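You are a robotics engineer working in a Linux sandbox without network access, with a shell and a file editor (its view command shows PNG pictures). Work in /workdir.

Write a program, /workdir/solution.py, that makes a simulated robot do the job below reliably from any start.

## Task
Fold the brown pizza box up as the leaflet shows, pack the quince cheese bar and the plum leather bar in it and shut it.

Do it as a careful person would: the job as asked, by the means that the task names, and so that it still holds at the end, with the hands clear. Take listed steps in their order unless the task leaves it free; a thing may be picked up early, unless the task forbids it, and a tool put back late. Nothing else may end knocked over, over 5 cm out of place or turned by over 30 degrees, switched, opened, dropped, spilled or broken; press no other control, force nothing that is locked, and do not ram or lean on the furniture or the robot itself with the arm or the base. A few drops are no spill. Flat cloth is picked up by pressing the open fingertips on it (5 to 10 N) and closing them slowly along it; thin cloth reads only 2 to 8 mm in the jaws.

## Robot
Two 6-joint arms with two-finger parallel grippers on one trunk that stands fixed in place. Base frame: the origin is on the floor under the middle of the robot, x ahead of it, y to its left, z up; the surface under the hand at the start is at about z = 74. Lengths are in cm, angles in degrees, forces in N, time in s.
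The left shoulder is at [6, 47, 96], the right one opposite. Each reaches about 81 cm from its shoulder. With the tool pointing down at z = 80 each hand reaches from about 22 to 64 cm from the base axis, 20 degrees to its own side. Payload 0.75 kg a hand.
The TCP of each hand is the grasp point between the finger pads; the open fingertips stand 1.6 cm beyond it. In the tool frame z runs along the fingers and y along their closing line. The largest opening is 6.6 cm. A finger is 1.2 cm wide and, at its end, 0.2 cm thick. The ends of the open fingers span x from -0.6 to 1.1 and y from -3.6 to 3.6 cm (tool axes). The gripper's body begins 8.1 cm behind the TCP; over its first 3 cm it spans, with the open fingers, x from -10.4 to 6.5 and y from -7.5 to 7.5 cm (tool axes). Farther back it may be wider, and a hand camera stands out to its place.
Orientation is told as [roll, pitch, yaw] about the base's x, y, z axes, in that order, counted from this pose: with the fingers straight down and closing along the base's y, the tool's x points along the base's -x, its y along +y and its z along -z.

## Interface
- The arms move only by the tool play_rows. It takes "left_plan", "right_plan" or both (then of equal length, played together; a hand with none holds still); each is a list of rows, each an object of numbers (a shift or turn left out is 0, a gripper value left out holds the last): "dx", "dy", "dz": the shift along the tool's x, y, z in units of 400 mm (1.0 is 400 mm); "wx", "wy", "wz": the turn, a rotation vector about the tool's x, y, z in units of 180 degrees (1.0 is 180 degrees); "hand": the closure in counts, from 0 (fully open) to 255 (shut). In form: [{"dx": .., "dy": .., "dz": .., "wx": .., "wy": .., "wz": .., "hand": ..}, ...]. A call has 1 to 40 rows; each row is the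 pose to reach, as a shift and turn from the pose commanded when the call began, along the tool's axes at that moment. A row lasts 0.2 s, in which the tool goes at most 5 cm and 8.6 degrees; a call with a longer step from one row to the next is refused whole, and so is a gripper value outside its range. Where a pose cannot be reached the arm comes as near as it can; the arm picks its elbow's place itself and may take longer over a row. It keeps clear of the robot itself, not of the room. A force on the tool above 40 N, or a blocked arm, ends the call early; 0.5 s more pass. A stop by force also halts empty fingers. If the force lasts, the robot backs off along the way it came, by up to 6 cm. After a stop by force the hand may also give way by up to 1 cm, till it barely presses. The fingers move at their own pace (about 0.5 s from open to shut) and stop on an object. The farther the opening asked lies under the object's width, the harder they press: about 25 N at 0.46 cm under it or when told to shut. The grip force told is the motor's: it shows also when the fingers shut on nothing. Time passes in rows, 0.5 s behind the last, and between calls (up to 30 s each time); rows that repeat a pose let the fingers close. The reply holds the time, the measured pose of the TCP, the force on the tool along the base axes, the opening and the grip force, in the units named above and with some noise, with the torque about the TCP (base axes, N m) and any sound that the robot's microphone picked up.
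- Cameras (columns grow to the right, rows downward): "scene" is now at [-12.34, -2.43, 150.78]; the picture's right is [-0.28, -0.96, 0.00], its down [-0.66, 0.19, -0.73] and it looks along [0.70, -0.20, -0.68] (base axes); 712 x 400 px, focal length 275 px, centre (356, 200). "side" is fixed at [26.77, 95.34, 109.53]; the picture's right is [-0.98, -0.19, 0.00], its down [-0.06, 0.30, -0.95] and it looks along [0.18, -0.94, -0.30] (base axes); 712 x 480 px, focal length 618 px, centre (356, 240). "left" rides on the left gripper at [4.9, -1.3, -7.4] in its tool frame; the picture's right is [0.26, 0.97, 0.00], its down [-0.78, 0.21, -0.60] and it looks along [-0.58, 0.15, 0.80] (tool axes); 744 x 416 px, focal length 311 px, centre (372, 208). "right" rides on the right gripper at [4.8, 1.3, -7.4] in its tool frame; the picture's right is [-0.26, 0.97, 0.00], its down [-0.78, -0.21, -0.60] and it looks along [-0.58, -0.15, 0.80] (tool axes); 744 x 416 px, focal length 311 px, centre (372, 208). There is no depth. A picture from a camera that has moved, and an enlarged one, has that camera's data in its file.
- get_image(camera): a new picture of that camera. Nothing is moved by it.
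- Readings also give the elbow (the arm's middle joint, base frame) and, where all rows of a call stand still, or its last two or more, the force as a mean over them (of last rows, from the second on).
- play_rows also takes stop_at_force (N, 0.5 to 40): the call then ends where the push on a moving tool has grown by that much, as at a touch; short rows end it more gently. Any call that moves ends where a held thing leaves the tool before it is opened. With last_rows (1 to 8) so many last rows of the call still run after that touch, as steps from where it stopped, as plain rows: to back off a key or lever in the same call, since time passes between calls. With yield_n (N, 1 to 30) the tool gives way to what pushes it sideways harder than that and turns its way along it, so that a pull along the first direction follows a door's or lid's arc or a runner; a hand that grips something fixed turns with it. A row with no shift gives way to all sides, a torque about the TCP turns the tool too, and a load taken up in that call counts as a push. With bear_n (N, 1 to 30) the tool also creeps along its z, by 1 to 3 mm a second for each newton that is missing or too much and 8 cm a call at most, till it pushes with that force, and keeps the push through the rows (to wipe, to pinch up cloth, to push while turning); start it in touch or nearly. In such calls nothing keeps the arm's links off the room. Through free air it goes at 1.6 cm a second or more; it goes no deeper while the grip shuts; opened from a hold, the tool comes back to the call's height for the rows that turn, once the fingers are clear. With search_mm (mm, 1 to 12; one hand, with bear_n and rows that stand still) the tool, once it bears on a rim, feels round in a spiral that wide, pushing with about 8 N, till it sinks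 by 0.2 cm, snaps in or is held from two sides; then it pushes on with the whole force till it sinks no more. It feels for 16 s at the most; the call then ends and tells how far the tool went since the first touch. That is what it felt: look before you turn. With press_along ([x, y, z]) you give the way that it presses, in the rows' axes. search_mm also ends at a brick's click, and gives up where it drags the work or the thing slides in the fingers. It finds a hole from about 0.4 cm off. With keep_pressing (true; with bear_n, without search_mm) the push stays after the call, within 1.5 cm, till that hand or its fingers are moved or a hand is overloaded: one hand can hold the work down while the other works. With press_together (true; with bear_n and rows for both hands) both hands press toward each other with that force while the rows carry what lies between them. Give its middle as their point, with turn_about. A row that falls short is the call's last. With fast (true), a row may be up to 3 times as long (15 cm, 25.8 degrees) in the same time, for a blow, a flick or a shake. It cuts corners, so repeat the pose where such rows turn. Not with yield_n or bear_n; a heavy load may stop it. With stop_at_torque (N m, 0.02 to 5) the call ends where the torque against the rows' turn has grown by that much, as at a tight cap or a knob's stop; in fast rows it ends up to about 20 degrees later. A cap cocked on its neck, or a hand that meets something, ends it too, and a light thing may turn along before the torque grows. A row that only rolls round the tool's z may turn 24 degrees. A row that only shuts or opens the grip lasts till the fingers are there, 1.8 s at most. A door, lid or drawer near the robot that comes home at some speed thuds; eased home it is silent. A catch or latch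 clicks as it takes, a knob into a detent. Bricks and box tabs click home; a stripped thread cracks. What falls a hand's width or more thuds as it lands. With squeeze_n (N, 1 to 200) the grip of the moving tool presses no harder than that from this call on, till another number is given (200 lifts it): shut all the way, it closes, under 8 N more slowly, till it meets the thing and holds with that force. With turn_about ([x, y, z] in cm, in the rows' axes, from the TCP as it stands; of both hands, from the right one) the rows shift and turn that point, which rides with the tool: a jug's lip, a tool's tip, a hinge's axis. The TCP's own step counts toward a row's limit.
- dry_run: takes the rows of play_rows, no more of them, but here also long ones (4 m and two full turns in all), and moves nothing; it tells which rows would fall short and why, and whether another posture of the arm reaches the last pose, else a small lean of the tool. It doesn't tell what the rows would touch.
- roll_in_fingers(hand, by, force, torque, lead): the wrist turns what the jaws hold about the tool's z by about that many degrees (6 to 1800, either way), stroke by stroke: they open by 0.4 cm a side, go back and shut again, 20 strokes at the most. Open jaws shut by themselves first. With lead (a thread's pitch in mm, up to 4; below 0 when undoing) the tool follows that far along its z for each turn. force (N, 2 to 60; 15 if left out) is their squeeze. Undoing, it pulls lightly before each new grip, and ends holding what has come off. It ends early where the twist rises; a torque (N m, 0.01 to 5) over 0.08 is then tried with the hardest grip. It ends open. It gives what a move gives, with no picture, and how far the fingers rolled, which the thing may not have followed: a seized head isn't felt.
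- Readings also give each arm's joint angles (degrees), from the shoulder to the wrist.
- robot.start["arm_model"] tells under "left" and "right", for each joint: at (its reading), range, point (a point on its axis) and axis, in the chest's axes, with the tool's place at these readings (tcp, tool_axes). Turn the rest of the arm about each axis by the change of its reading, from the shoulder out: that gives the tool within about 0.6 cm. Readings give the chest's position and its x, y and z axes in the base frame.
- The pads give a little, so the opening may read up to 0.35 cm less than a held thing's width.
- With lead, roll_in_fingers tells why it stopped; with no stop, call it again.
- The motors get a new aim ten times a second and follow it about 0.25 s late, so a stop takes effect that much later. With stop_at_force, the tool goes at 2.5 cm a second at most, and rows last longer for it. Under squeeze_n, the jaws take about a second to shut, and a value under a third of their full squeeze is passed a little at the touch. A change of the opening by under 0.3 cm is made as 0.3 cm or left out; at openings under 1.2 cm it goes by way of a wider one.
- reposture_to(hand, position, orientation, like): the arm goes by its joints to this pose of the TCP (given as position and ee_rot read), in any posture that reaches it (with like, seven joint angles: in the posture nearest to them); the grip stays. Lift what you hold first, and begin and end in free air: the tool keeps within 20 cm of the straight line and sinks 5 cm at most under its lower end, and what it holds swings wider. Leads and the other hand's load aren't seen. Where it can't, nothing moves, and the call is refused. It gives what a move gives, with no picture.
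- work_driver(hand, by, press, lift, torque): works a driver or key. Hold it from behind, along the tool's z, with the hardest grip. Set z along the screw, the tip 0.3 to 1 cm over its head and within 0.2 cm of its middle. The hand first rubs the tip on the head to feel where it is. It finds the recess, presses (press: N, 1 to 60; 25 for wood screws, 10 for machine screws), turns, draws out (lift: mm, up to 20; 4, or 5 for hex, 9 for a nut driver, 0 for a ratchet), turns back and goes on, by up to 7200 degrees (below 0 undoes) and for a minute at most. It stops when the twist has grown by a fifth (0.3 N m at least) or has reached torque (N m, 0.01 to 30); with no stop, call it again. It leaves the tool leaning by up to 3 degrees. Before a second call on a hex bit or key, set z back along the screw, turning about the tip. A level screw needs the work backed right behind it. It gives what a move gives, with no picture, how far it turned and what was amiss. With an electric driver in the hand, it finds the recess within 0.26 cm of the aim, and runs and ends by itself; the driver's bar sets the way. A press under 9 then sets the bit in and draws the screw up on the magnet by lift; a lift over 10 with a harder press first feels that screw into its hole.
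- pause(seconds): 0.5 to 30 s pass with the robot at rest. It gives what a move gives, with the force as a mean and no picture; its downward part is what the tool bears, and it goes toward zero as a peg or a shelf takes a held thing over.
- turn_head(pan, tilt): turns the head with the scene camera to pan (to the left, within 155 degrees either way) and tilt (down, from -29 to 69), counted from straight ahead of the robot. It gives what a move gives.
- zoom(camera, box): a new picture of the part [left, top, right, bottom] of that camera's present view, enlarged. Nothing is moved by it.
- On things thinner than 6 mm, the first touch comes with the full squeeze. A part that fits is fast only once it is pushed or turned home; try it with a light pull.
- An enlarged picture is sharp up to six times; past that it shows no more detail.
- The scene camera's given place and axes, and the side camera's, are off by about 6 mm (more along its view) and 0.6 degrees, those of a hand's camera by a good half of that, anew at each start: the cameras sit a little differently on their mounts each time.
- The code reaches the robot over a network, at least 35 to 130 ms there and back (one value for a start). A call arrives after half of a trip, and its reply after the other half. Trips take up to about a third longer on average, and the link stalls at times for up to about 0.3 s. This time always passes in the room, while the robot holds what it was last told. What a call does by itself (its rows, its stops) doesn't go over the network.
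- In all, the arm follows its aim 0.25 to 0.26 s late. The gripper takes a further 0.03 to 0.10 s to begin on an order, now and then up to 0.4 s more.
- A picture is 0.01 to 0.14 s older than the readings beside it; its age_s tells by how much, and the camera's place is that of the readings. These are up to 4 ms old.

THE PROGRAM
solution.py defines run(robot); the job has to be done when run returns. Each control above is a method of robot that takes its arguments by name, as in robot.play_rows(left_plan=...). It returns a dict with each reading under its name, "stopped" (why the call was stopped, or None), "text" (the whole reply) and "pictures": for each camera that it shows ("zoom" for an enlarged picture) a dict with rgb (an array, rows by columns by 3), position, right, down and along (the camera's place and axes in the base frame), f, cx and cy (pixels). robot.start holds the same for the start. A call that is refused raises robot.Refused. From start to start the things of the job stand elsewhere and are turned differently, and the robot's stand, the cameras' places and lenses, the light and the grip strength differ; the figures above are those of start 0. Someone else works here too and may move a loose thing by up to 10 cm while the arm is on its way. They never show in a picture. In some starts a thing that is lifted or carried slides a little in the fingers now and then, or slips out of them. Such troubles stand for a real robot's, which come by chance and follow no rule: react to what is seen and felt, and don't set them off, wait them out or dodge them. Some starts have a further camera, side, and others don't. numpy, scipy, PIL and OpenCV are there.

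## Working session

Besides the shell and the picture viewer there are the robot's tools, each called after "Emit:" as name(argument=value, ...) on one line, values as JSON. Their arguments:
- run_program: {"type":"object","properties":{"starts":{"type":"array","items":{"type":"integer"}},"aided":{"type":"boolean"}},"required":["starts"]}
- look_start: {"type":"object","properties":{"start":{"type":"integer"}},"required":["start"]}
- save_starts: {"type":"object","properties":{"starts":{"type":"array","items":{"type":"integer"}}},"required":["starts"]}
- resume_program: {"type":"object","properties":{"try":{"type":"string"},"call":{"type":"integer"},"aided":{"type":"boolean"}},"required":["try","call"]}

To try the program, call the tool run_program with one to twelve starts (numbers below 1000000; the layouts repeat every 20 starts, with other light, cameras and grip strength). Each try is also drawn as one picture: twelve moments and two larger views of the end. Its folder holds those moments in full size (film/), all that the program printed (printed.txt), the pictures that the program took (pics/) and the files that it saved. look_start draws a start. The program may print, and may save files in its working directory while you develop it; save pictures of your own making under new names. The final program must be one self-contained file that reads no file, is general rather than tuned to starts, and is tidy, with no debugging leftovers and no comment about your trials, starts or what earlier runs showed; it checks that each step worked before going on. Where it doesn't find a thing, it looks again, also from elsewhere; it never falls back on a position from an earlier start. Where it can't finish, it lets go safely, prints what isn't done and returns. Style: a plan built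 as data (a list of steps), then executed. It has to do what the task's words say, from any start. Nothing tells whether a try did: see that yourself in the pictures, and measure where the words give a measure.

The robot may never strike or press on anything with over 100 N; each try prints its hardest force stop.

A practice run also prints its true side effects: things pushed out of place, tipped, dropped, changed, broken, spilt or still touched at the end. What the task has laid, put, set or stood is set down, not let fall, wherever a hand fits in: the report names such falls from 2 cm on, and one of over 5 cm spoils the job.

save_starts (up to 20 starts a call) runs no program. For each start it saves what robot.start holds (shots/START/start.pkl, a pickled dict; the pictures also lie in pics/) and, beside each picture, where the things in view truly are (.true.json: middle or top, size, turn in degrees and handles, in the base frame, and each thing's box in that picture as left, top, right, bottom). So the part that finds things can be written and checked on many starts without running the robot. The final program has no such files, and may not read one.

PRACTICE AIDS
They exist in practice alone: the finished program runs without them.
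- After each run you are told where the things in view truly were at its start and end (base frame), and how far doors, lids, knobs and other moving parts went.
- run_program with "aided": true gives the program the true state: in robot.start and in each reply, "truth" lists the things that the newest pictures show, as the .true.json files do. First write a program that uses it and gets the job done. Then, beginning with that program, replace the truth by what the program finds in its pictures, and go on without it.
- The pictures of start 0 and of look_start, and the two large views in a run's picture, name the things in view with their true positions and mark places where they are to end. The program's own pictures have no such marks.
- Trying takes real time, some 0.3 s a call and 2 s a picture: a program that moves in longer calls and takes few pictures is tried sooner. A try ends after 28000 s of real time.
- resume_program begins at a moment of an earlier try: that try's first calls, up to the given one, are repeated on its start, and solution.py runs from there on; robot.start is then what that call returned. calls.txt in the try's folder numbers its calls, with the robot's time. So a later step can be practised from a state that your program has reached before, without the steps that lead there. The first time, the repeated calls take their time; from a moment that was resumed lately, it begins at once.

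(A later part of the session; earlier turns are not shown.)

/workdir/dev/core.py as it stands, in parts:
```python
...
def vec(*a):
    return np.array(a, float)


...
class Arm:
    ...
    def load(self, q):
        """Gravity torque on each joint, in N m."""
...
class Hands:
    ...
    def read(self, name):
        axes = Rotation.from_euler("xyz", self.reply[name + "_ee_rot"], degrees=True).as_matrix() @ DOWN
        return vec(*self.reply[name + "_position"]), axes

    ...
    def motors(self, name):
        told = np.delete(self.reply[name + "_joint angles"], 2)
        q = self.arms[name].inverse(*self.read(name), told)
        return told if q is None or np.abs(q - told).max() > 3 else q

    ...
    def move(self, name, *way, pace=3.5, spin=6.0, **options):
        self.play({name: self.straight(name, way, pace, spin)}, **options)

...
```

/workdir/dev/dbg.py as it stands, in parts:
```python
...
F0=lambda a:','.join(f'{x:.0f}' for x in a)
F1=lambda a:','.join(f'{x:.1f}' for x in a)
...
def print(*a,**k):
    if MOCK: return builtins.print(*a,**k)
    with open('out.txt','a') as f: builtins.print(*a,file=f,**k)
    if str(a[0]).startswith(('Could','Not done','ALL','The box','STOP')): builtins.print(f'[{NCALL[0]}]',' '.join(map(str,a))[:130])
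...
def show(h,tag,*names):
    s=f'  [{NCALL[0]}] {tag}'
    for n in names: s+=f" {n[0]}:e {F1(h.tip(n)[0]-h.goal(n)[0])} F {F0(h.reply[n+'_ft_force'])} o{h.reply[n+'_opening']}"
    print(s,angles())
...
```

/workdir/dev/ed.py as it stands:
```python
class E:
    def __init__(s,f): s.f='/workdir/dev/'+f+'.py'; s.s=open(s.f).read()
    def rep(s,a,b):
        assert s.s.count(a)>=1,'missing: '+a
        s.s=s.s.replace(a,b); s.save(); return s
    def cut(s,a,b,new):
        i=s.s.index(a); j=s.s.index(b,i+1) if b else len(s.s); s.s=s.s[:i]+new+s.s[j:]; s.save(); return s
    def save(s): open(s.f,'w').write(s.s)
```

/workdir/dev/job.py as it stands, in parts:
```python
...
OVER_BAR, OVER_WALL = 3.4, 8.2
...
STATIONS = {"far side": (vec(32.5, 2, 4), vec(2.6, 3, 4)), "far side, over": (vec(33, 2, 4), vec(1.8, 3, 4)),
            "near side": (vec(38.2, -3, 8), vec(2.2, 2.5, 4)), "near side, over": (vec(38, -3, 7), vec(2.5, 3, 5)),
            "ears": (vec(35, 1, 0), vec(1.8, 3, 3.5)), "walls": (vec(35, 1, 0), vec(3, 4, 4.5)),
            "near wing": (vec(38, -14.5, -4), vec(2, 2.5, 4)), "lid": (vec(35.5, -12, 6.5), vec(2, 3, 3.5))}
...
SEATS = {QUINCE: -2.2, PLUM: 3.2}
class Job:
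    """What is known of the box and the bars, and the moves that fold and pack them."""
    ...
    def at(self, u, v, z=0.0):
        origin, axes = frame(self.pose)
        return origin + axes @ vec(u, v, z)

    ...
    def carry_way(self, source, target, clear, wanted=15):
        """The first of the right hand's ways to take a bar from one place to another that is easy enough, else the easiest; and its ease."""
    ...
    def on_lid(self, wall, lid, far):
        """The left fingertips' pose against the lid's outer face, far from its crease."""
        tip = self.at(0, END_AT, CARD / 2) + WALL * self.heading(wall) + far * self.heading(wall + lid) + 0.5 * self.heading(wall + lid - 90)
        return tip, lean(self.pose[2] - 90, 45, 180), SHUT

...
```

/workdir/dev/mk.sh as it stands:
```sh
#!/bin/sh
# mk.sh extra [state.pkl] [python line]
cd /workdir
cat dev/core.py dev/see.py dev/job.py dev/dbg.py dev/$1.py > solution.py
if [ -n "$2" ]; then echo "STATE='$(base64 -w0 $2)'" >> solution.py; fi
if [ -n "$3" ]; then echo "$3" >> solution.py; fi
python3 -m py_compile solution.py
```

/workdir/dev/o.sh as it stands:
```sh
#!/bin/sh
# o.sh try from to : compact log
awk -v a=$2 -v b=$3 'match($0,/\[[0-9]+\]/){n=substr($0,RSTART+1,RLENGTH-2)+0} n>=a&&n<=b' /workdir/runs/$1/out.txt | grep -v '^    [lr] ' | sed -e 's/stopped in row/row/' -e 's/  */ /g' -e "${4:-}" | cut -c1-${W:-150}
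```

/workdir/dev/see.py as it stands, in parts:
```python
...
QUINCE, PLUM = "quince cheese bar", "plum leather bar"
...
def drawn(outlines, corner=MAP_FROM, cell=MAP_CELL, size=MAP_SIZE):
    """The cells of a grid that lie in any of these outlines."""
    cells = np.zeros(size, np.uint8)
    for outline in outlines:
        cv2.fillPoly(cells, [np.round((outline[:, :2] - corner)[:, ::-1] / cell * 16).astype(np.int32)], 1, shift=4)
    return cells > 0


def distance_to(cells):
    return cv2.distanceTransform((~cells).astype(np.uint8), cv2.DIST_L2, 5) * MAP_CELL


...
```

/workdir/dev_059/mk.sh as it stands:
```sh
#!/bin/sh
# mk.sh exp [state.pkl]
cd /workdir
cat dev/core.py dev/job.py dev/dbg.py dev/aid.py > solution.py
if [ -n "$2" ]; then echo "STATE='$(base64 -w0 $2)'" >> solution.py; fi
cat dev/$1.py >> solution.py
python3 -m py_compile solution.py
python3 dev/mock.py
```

```bash
cd /workdir; cat > dev/t_seat.py <<'E'
import pickle,numpy as np
exec(open('dev/core.py').read()); exec(open('dev/see.py').read()); exec(open('dev/job.py').read())
class R: start=pickle.load(open('shots/0/start.pkl','rb')); Refused=KeyError
j=Job(R); LEAF=drawn([np.array([(51.5,-14),(51,28),(49,35),(49,45),(79,45),(79,-14)])]); j.room=distance_to(LEAF)-distance_to(~LEAF)
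for pose in [(35.5,-12,6.5),(37.5,-9,10),(33.5,-15,3),(37.5,-9,3)]:
  j.pose=vec(*pose)
  for src in [(32,-44,0),(56,-24,90),(48,-35,90),(57,-11,-68),(63,-18,-9),(47,-36,0)]:
    out=[]
    for uv,t in (((0,-2.2),0),((0,3.2),0),((-2.8,0.2),90),((2.8,0.2),90)):
        way,e=j.carry_way(vec(*src),np.r_[j.at(*uv)[:2],j.pose[2]+t],OVER_WALL)
        out.append(f"{e:4.0f}/{np.degrees(np.arccos(-way[4][0][1][2,2])):2.0f}")
    print(pose,src,*out)
E
python3 dev/t_seat.py
```

```text
(35.5, -12, 6.5) (32, -44, 0)   26/ 0   26/ 0   26/ 0   26/ 0
(35.5, -12, 6.5) (56, -24, 90)   16/ 0   16/24   16/ 0   19/12
(35.5, -12, 6.5) (48, -35, 90)   34/ 0   28/ 0   35/ 0   29/ 0
(35.5, -12, 6.5) (57, -11, -68)  -99/ 0  -99/ 0  -99/ 0  -99/ 0
(35.5, -12, 6.5) (63, -18, -9)  -22/24  -22/24  -22/24  -22/24
(35.5, -12, 6.5) (47, -36, 0)   34/ 0   28/ 0   34/ 0   28/ 0
(37.5, -9, 10) (32, -44, 0)   26/ 0   22/ 0   26/ 0   22/ 0
(37.5, -9, 10) (56, -24, 90)   16/ 0    8/12   16/ 0   16/12
(37.5, -9, 10) (48, -35, 90)   28/ 0   22/ 0   30/ 0   23/ 0
(37.5, -9, 10) (57, -11, -68)  -99/ 0  -99/ 0  -99/ 0  -99/ 0
(37.5, -9, 10) (63, -18, -9)  -22/24  -22/24  -22/24  -22/24
(37.5, -9, 10) (47, -36, 0)   28/ 0   22/ 0   29/ 0   22/ 0
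(33.5, -15, 3) (32, -44, 0)   26/ 0   26/ 0   26/ 0   26/ 0
(33.5, -15, 3) (56, -24, 90)   16/nan   18/12   16/ 0   19/12
(33.5, -15, 3) (48, -35, 90)   34/ 0   33/ 0   35/ 0   34/ 0
(33.5, -15, 3) (57, -11, -68)  -99/ 0  -99/ 0  -99/ 0  -99/ 0
(33.5, -15, 3) (63, -18, -9)  -22/24  -22/24  -22/24  -22/24
(33.5, -15, 3) (47, -36, 0)   36/ 0   33/ 0   36/ 0   34/ 0
(37.5, -9, 3) (32, -44, 0)   26/ 0   22/ 0   26/ 0   22/ 0
(37.5, -9, 3) (56, -24, 90)   16/nan    8/24   16/ 0   18/12
(37.5, -9, 3) (48, -35, 90)   28/ 0   22/ 0   30/ 0   23/ 0
(37.5, -9, 3) (57, -11, -68)  -99/ 0  -99/ 0  -99/ 0  -99/ 0
(37.5, -9, 3) (63, -18, -9)  -22/24  -22/24  -22/24  -22/24
(37.5, -9, 3) (47, -36, 0)   28/ 0   22/ 0   29/ 0   22/ 0/workdir/dev/t_seat.py:11: RuntimeWarning: invalid value encountered in arccos
  out.append(f"{e:4.0f}/{np.degrees(np.arccos(-way[4][0][1][2,2])):2.0f}")
```

```bash
cd /workdir; python3 - <<'E'
import sys; sys.path.insert(0,'/workdir/dev')
from ed import E
j=E('job')
j.rep("SEATS = {QUINCE: -2.2, PLUM: 3.2}","SEATS = {QUINCE: 2.8, PLUM: -2.8}")
j.rep("np.r_[self.at(0, SEATS[name])[:2], self.pose[2]]","np.r_[self.at(SEATS[name], 0.3)[:2], self.pose[2] + 90]")
j.rep("""return self.carry_way(place, STATIONS["lid"][0], OVER_WALL)[1] > 6""","""return self.carry_way(place, STATIONS["lid"][0] + (2.8, 0, 90), OVER_WALL)[1] > 6""")
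j.rep("""        h.move("left", *[self.on_lid(wall, 0, 14) for wall in range(3, 90, 4)], *[self.on_lid(90, lid, 14) for lid in range(0, 13, 4)], pace=1.5)
""","""        for pose in [self.on_lid(wall, 0, 14) for wall in range(3, 90, 14)]: h.move("left", pose, pace=1.5); show(h, 'dq '+F1(h.motors('left')-h.arms['left'].aim)+' q '+F0(h.motors('left')), 'left') #TMP
        h.move("left", *[self.on_lid(90, lid, 14) for lid in range(0, 13, 4)], pace=1.5) #TMP
""")
E
sh dev/mk.sh plain runs/068_start10/state_605.pkl
```

```text
(no output)
```

Emit:
resume_program(try="068_start10", call=605, aided=true)

```text
start 10: the program ran to its end; ended at 1245 s after 66 calls; force stops 0; side effects: none; picture: runs/069_start10/film.png
truly, at the start (base frame, cm): brown pizza box middle [31.9, 11.3, 74.1], turned -7.0 degrees; quince cheese bar middle [26.0, -18.7, 74.8], turned 66.0 degrees; brown pizza box inside top [31.9, 11.5, 74.3], turned -7.0 degrees; plum leather bar middle [56.8, -10.6, 74.8], turned 22.0 degrees; brown pizza box back wall middle [33.4, 22.8, 74.1], turned to -0.0 degrees (shut 90.0, open 0.0); brown pizza box right back ear middle [44.3, 21.1, 74.1], turned to 0.0 degrees (shut 90.0, open 0.0); brown pizza box lid middle [34.8, 33.8, 74.1], turned to 0.0 degrees (shut 90.0, open 0.0); brown pizza box right side middle [42.8, 9.9, 74.1], turned to -0.0 degrees (shut 90.0, open 0.0); brown pizza box left back ear middle [22.4, 23.9, 74.1], turned to 0.0 degrees (shut 90.0, open 0.0); brown pizza box right lid wing middle [44.7, 32.8, 74.1], turned to 0.0 degrees (shut 90.0, open 0.0); brown pizza box left side middle [20.9, 12.7, 74.1], turned to -0.0 degrees (shut 90.0, open 0.0); brown pizza box left lid wing middle [24.9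, 35.4, 74.1], turned to 0.0 degrees (shut 90.0, open 0.0); brown pizza box front wall middle [30.4, -0.2, 74.1], turned to -0.0 degrees (shut 90.0, open 0.0); brown pizza box right front ear middle [41.4, -1.3, 74.1], turned to -0.0 degrees (shut 90.0, open 0.0); brown pizza box lid flap middle [36.1, 44.2, 74.1], turned to 0.0 degrees (shut 90.0, open 0.0); brown pizza box wall top middle [30.0, -3.4, 74.1], turned to -0.0 degrees (shut 90.0, open 0.0)
truly, at the end (base frame, cm): brown pizza box middle [35.4, -13.1, 74.1], turned 2.0 degrees; quince cheese bar middle [38.9, -13.2, 75.1], turned -176.0 degrees; plum leather bar middle [32.8, -13.0, 75.1], turned 3.0 degrees; brown pizza box wall top middle [35.7, -21.5, 80.0], turned to 79.5 degrees (shut 90.0, open 0.0); brown pizza box left front ear middle [30.4, -21.7, 77.1], turned to 89.6 degrees (shut 90.0, open 0.0); brown pizza box lid flap middle [35.7, -20.7, 78.5], turned to 90.5 degrees (shut 90.0, open 0.0); brown pizza box front wall middle [35.7, -21.8, 77.1], turned to 89.6 degrees (shut 90.0, open 0.0); brown pizza box inner wall middle [35.7, -21.1, 77.2], turned to 99.7 degrees (shut 90.0, open 0.0); brown pizza box right front ear middle [41.0, -21.3, 77.1], turned to 89.6 degrees (shut 90.0, open 0.0); brown pizza box lid middle [35.4, -12.4, 80.4], turned to 88.8 degrees (shut 90.0, open 0.0); brown pizza box left lid wing middle [27.9, -13.2, 78.2], turned to 95.4 degrees (shut 90.0, open 0.0); brown pizza box left side middle [27.2, -13.4, 77.1], turned to 88.9 degrees (shut 90.0, open 0.0); brown pizza box right lid wing middle [43.1, -12.6, 78.2], turned to 88.8 degrees (shut 90.0, open 0.0); brown pizza box right side middle [43.6, -12.8, 77.1], turned to 88.9 degrees (shut 90.0, open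 0.0); brown pizza box left back ear middle [29.8, -5.0, 77.1], turned to 89.8 degrees (shut 90.0, open 0.0); brown pizza box back wall middle [35.1, -4.4, 77.1], turned to 87.9 degrees (shut 90.0, open 0.0)
truly, parts that move: brown pizza box back wall turns from 90 (shut) to 0 (open) degrees: -0 at the start, -2.4 to 90.5 on the way, 87.9 at the end; brown pizza box right back ear turns from 90 (shut) to 0 (open) degrees: 0 at the start, 0 to 92.3 on the way, 91.6 at the end; brown pizza box lid turns from 90 (shut) to 0 (open) degrees: 0 at the start, -2.6 to 88.8 on the way, 88.8 at the end; brown pizza box right side turns from 90 (shut) to 0 (open) degrees: -0 at the start, -0 to 90 on the way, 88.9 at the end; brown pizza box left back ear turns from 90 (shut) to 0 (open) degrees: 0 at the start, 0 to 92.7 on the way, 89.8 at the end; brown pizza box right lid wing turns from 90 (shut) to 0 (open) degrees: 0 at the start, 0 to 172 on the way, 88.8 at the end; brown pizza box left side turns from 90 (shut) to 0 (open) degrees: -0 at the start, -0 to 90 on the way, 88.9 at the end; brown pizza box left lid wing turns from 90 (shut) to 0 (open) degrees: 0 at the start, 0 to 172 on the way, 95.4 at the end
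[671] ALL DONE | BW=88 FBE=92 FFE=90 FLW=89 FaS=89 FW=90 IW=100 L=89 LF=90 NBE=90 NFE=90 NLW=95 NS=89 WT=80 @35.4,-13.1 2 t0
```

```bash
cd /workdir; W=170 sh dev/o.sh 069_start10 606 700 's/ t0//;s/FFE=.. //;s/FaS=.. //;s/NFE=.. //;s/NS=.. //;s/WT=.. //;s/FW=.. //;s/IW=[0-9]* //;s/FLW=89 //;s/NLW=96 //;s/[FN]BE=92 //g' | grep -v 'taken\|carry'
```

```text
== [606] pack the quince cheese bar t=1122 | LF=73 @34.9,-12.5 4
 bar q 32.0,-44.2,3.0 0.75 true 31.8,-44.0,0.3
 [613] put r:e -0.1,0.1,0.1 F -1,-1,7 o4.58 | BW=10 LF=73 @34.9,-12.5 4
 [616] look 35.1,-12.7,4.1 err 0.1,0.1,0.3 mis 0.000 IW=108(100) FFE=92(90)
 bar q 38.2,-12.8,-81.0 0.63 true 37.9,-12.9,-84.7
 bar p 56.6,-10.8,-69.0 0.82 true 56.8,-10.8,-67.7
 bar q 38.2,-12.8,-81.0 0.64 true 37.9,-12.9,-84.7
 bar p 56.6,-10.8,-69.0 0.82 true 56.8,-10.8,-67.7
== [618] pack the plum leather bar t=1143 | BW=10 LF=73 @34.9,-12.5 4
 bar p 56.6,-10.8,-69.0 0.87 true 56.8,-10.8,-67.7
 [626] put r:e -0.1,0.2,-0.1 F 0,1,4 o4.77 | BW=10 LF=73 @34.9,-12.5 4
 [629] look 35.1,-12.7,4.1 err 0.1,0.1,0.3 mis 0.000 IW=108(100) FFE=92(90)
 bar q 38.2,-12.8,-81.0 0.64 true 37.9,-12.9,-84.7
 bar p 55.8,-10.8,-90.0 0.82 true 56.0,-10.8,-88.7
== [630] pack the plum leather bar t=1166 | BW=10 LF=73 @34.9,-12.5 4
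 bar p 55.8,-10.8,-90.0 0.89 true 56.0,-10.8,-88.7
 [637] put r:e -0.2,0.1,0.2 F -7,-8,10 o4.58 | BW=10 LF=73 @34.9,-12.5 4
 [640] look 35.1,-12.7,4.1 err 0.1,0.1,0.3 mis 0.000 IW=108(100) FFE=92(90)
 bar q 38.6,-12.8,-81.0 0.63 true 38.4,-12.8,-84.7
 bar p 32.6,-12.8,-90.0 0.84 true 32.3,-12.7,-85.7
== [641] shut the lid t=1191 | BW=10 LF=73 @34.9,-12.5 4
 [649] dq -1.9,-1.8,0.9,2.7,0.1,-0.2 q 30,30,131,107,37,25 l:e 1.6,0.8,1.1 F -8,17,9 o0.0 | BW=10 L=-3 LF=73 @35.3,-12.9 3
 [650] dq 0.0,-1.6,0.3,2.9,0.2,0.2 q 33,21,131,97,35,40 l:e 0.7,-0.4,1.4 F -0,1,-8 o0.0 | BW=10 LF=73 @35.3,-13.0 3
 [651] dq -0.2,-1.4,-0.2,2.2,-0.1,0.4 q 35,15,128,84,33,57 l:e 0.8,-0.4,1.4 F 1,1,-7 o0.0 | BW=10 LF=73 @35.3,-13.0 3
 [652] dq -0.5,-1.3,-0.3,1.7,-0.3,0.5 q 39,12,122,72,33,74 l:e 0.8,-0.1,1.4 F 0,0,-8 o0.0 | BW=10 L=3 LF=73 @35.3,-13.0 3
 [653] dq -0.6,-1.4,-0.3,1.7,-0.9,0.5 q 43,11,114,62,32,90 l:e 1.0,-0.1,1.6 F -7,7,-1 o0.0 | BW=10 L=5 LF=73 @35.3,-13.0 3
 [654] dq -1.0,-1.5,-0.8,0.7,-0.4,1.0 q 47,14,104,52,33,104 l:e 1.2,0.0,2.0 F -9,10,-1 o0.0 | BW=10 L=8 LF=73 @35.3,-13.0 3
 [655] dq -1.0,-1.8,-0.8,-0.3,-0.4,1.9 q 51,19,94,43,34,116 l:e 1.3,0.2,2.4 F -8,10,-0 o0.0 | BW=10 L=9 LF=73 @35.3,-13.0 3
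 [656] up l:e 1.4,-0.0,2.5 F -9,12,0 o0.0 | BW=87 L=10 LF=73 @35.3,-13.0 3
 [660] low l:e 2.1,-0.3,3.0 F -9,15,4 o0.0 r:e -0.0,-0.1,-0.1 F -0,1,4 o0.0 | BW=90 L=49 LF=73 @35.3,-13.0 2
 [661] look 35.5,-13.1,3.0 err 0.1,0.2,0.7 mis 0.000 IW=108(100) BW=90 L=64(49) FFE=92(90)
 [665] pushed l:e -0.0,-0.1,0.1 F 3,-4,4 o0.0 r:e 0.2,-0.3,-0.1 F -7,-5,4 o0.0 | BW=89 L=62 LF=102 @35.4,-13.2 2
 [666] in l:e -0.1,-0.1,0.3 F -8,16,5 o0.0 r:e -0.0,-0.2,-0.1 F -6,-5,5 o0.0 | BW=87 L=78 LF=104 @35.4,-13.1 2
 [668] shut l:e -0.1,-0.2,0.3 F -9,15,5 o0.0 | BW=88 L=88 LF=91 NLW=95 @35.4,-13.1 2
 [671] look 35.5,-13.2,2.6 err 0.1,0.2,0.4 mis 0.000 IW=108(100) BW=88 L=91 LF=91 FFE=95(90) NFE=97(90)
ALL DONE | BW=88 L=89 LF=90 NBE=90 NLW=95 @35.4,-13.1 2
```

View /workdir/runs/069_start10/film.png

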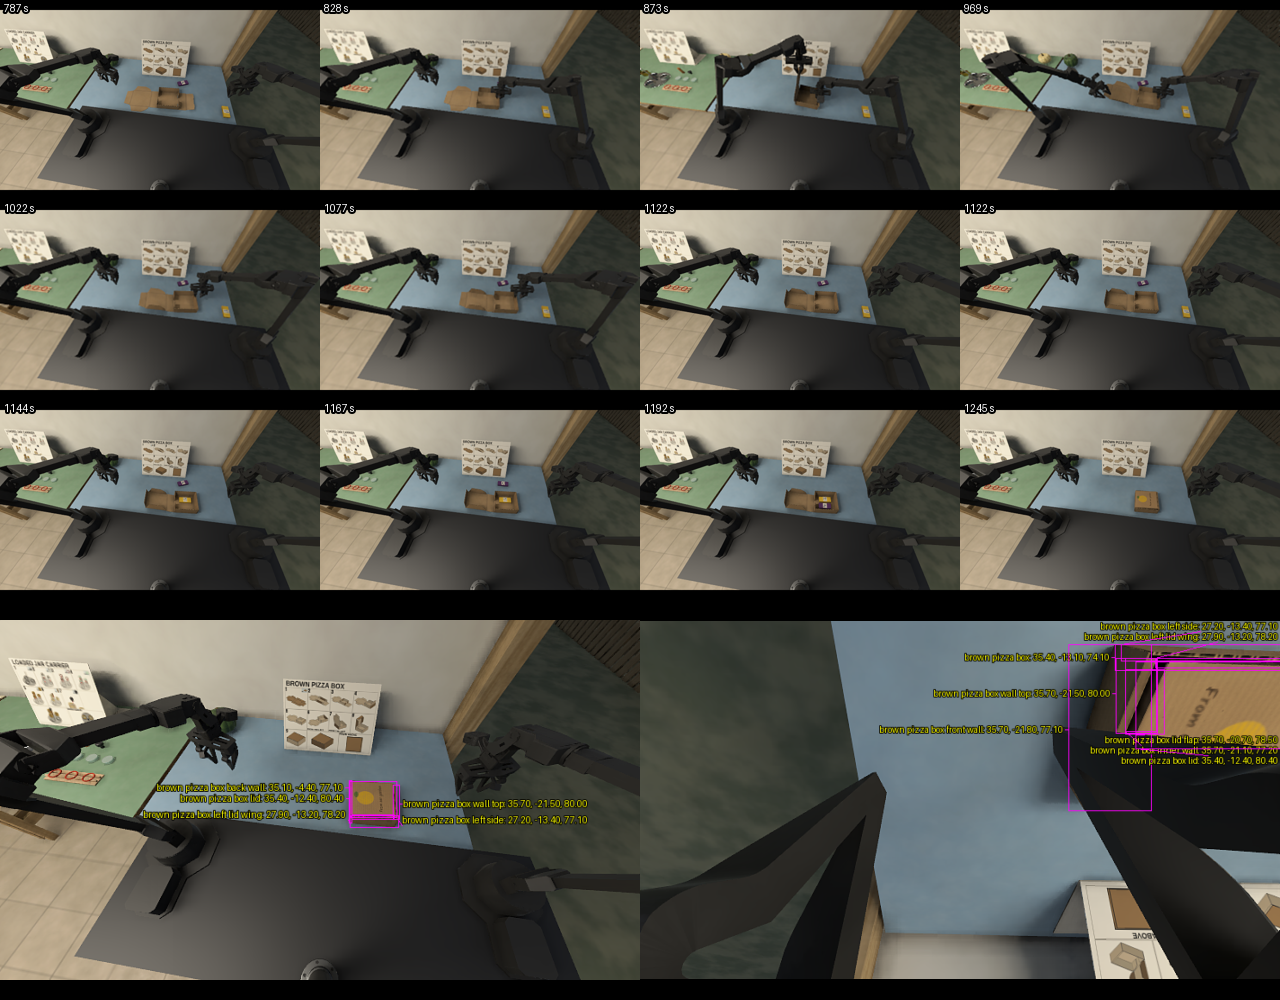

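```bash
cd /workdir; ls; ls dev; wc -l dev/core.py dev/see.py dev/job.py dev/dbg.py
```

```text
__pycache__
dev
dev_059
pics
runs
shots
solution.py
start0
tmp
aid.py
an1.py
an2.py
an3.py
an4.py
an5.py
an6.py
an7.py
an8.py
core.py
dbg.py
draw.py
e1.py
e2.py
e3.py
e4.py
e5.py
ed.py
ev.py
feas.py
guard.py
guard2.py
job.py
kin.py
lay.py
ld.py
lib0.py
mk.sh
mock.py
mont.py
o.sh
o2.sh
plain.py
rect.py
see.py
t_bar.py
t_hand.py
t_look.py
t_ov.py
t_seat.py
vis0.py
x1.py
x2.py
x3.py
x4.py
x5.py
x6.py
x7.py
y1.py
y2.py
y3.py
  597 dev/core.py
  194 dev/see.py
  893 dev/job.py
   93 dev/dbg.py
 1777 total
```

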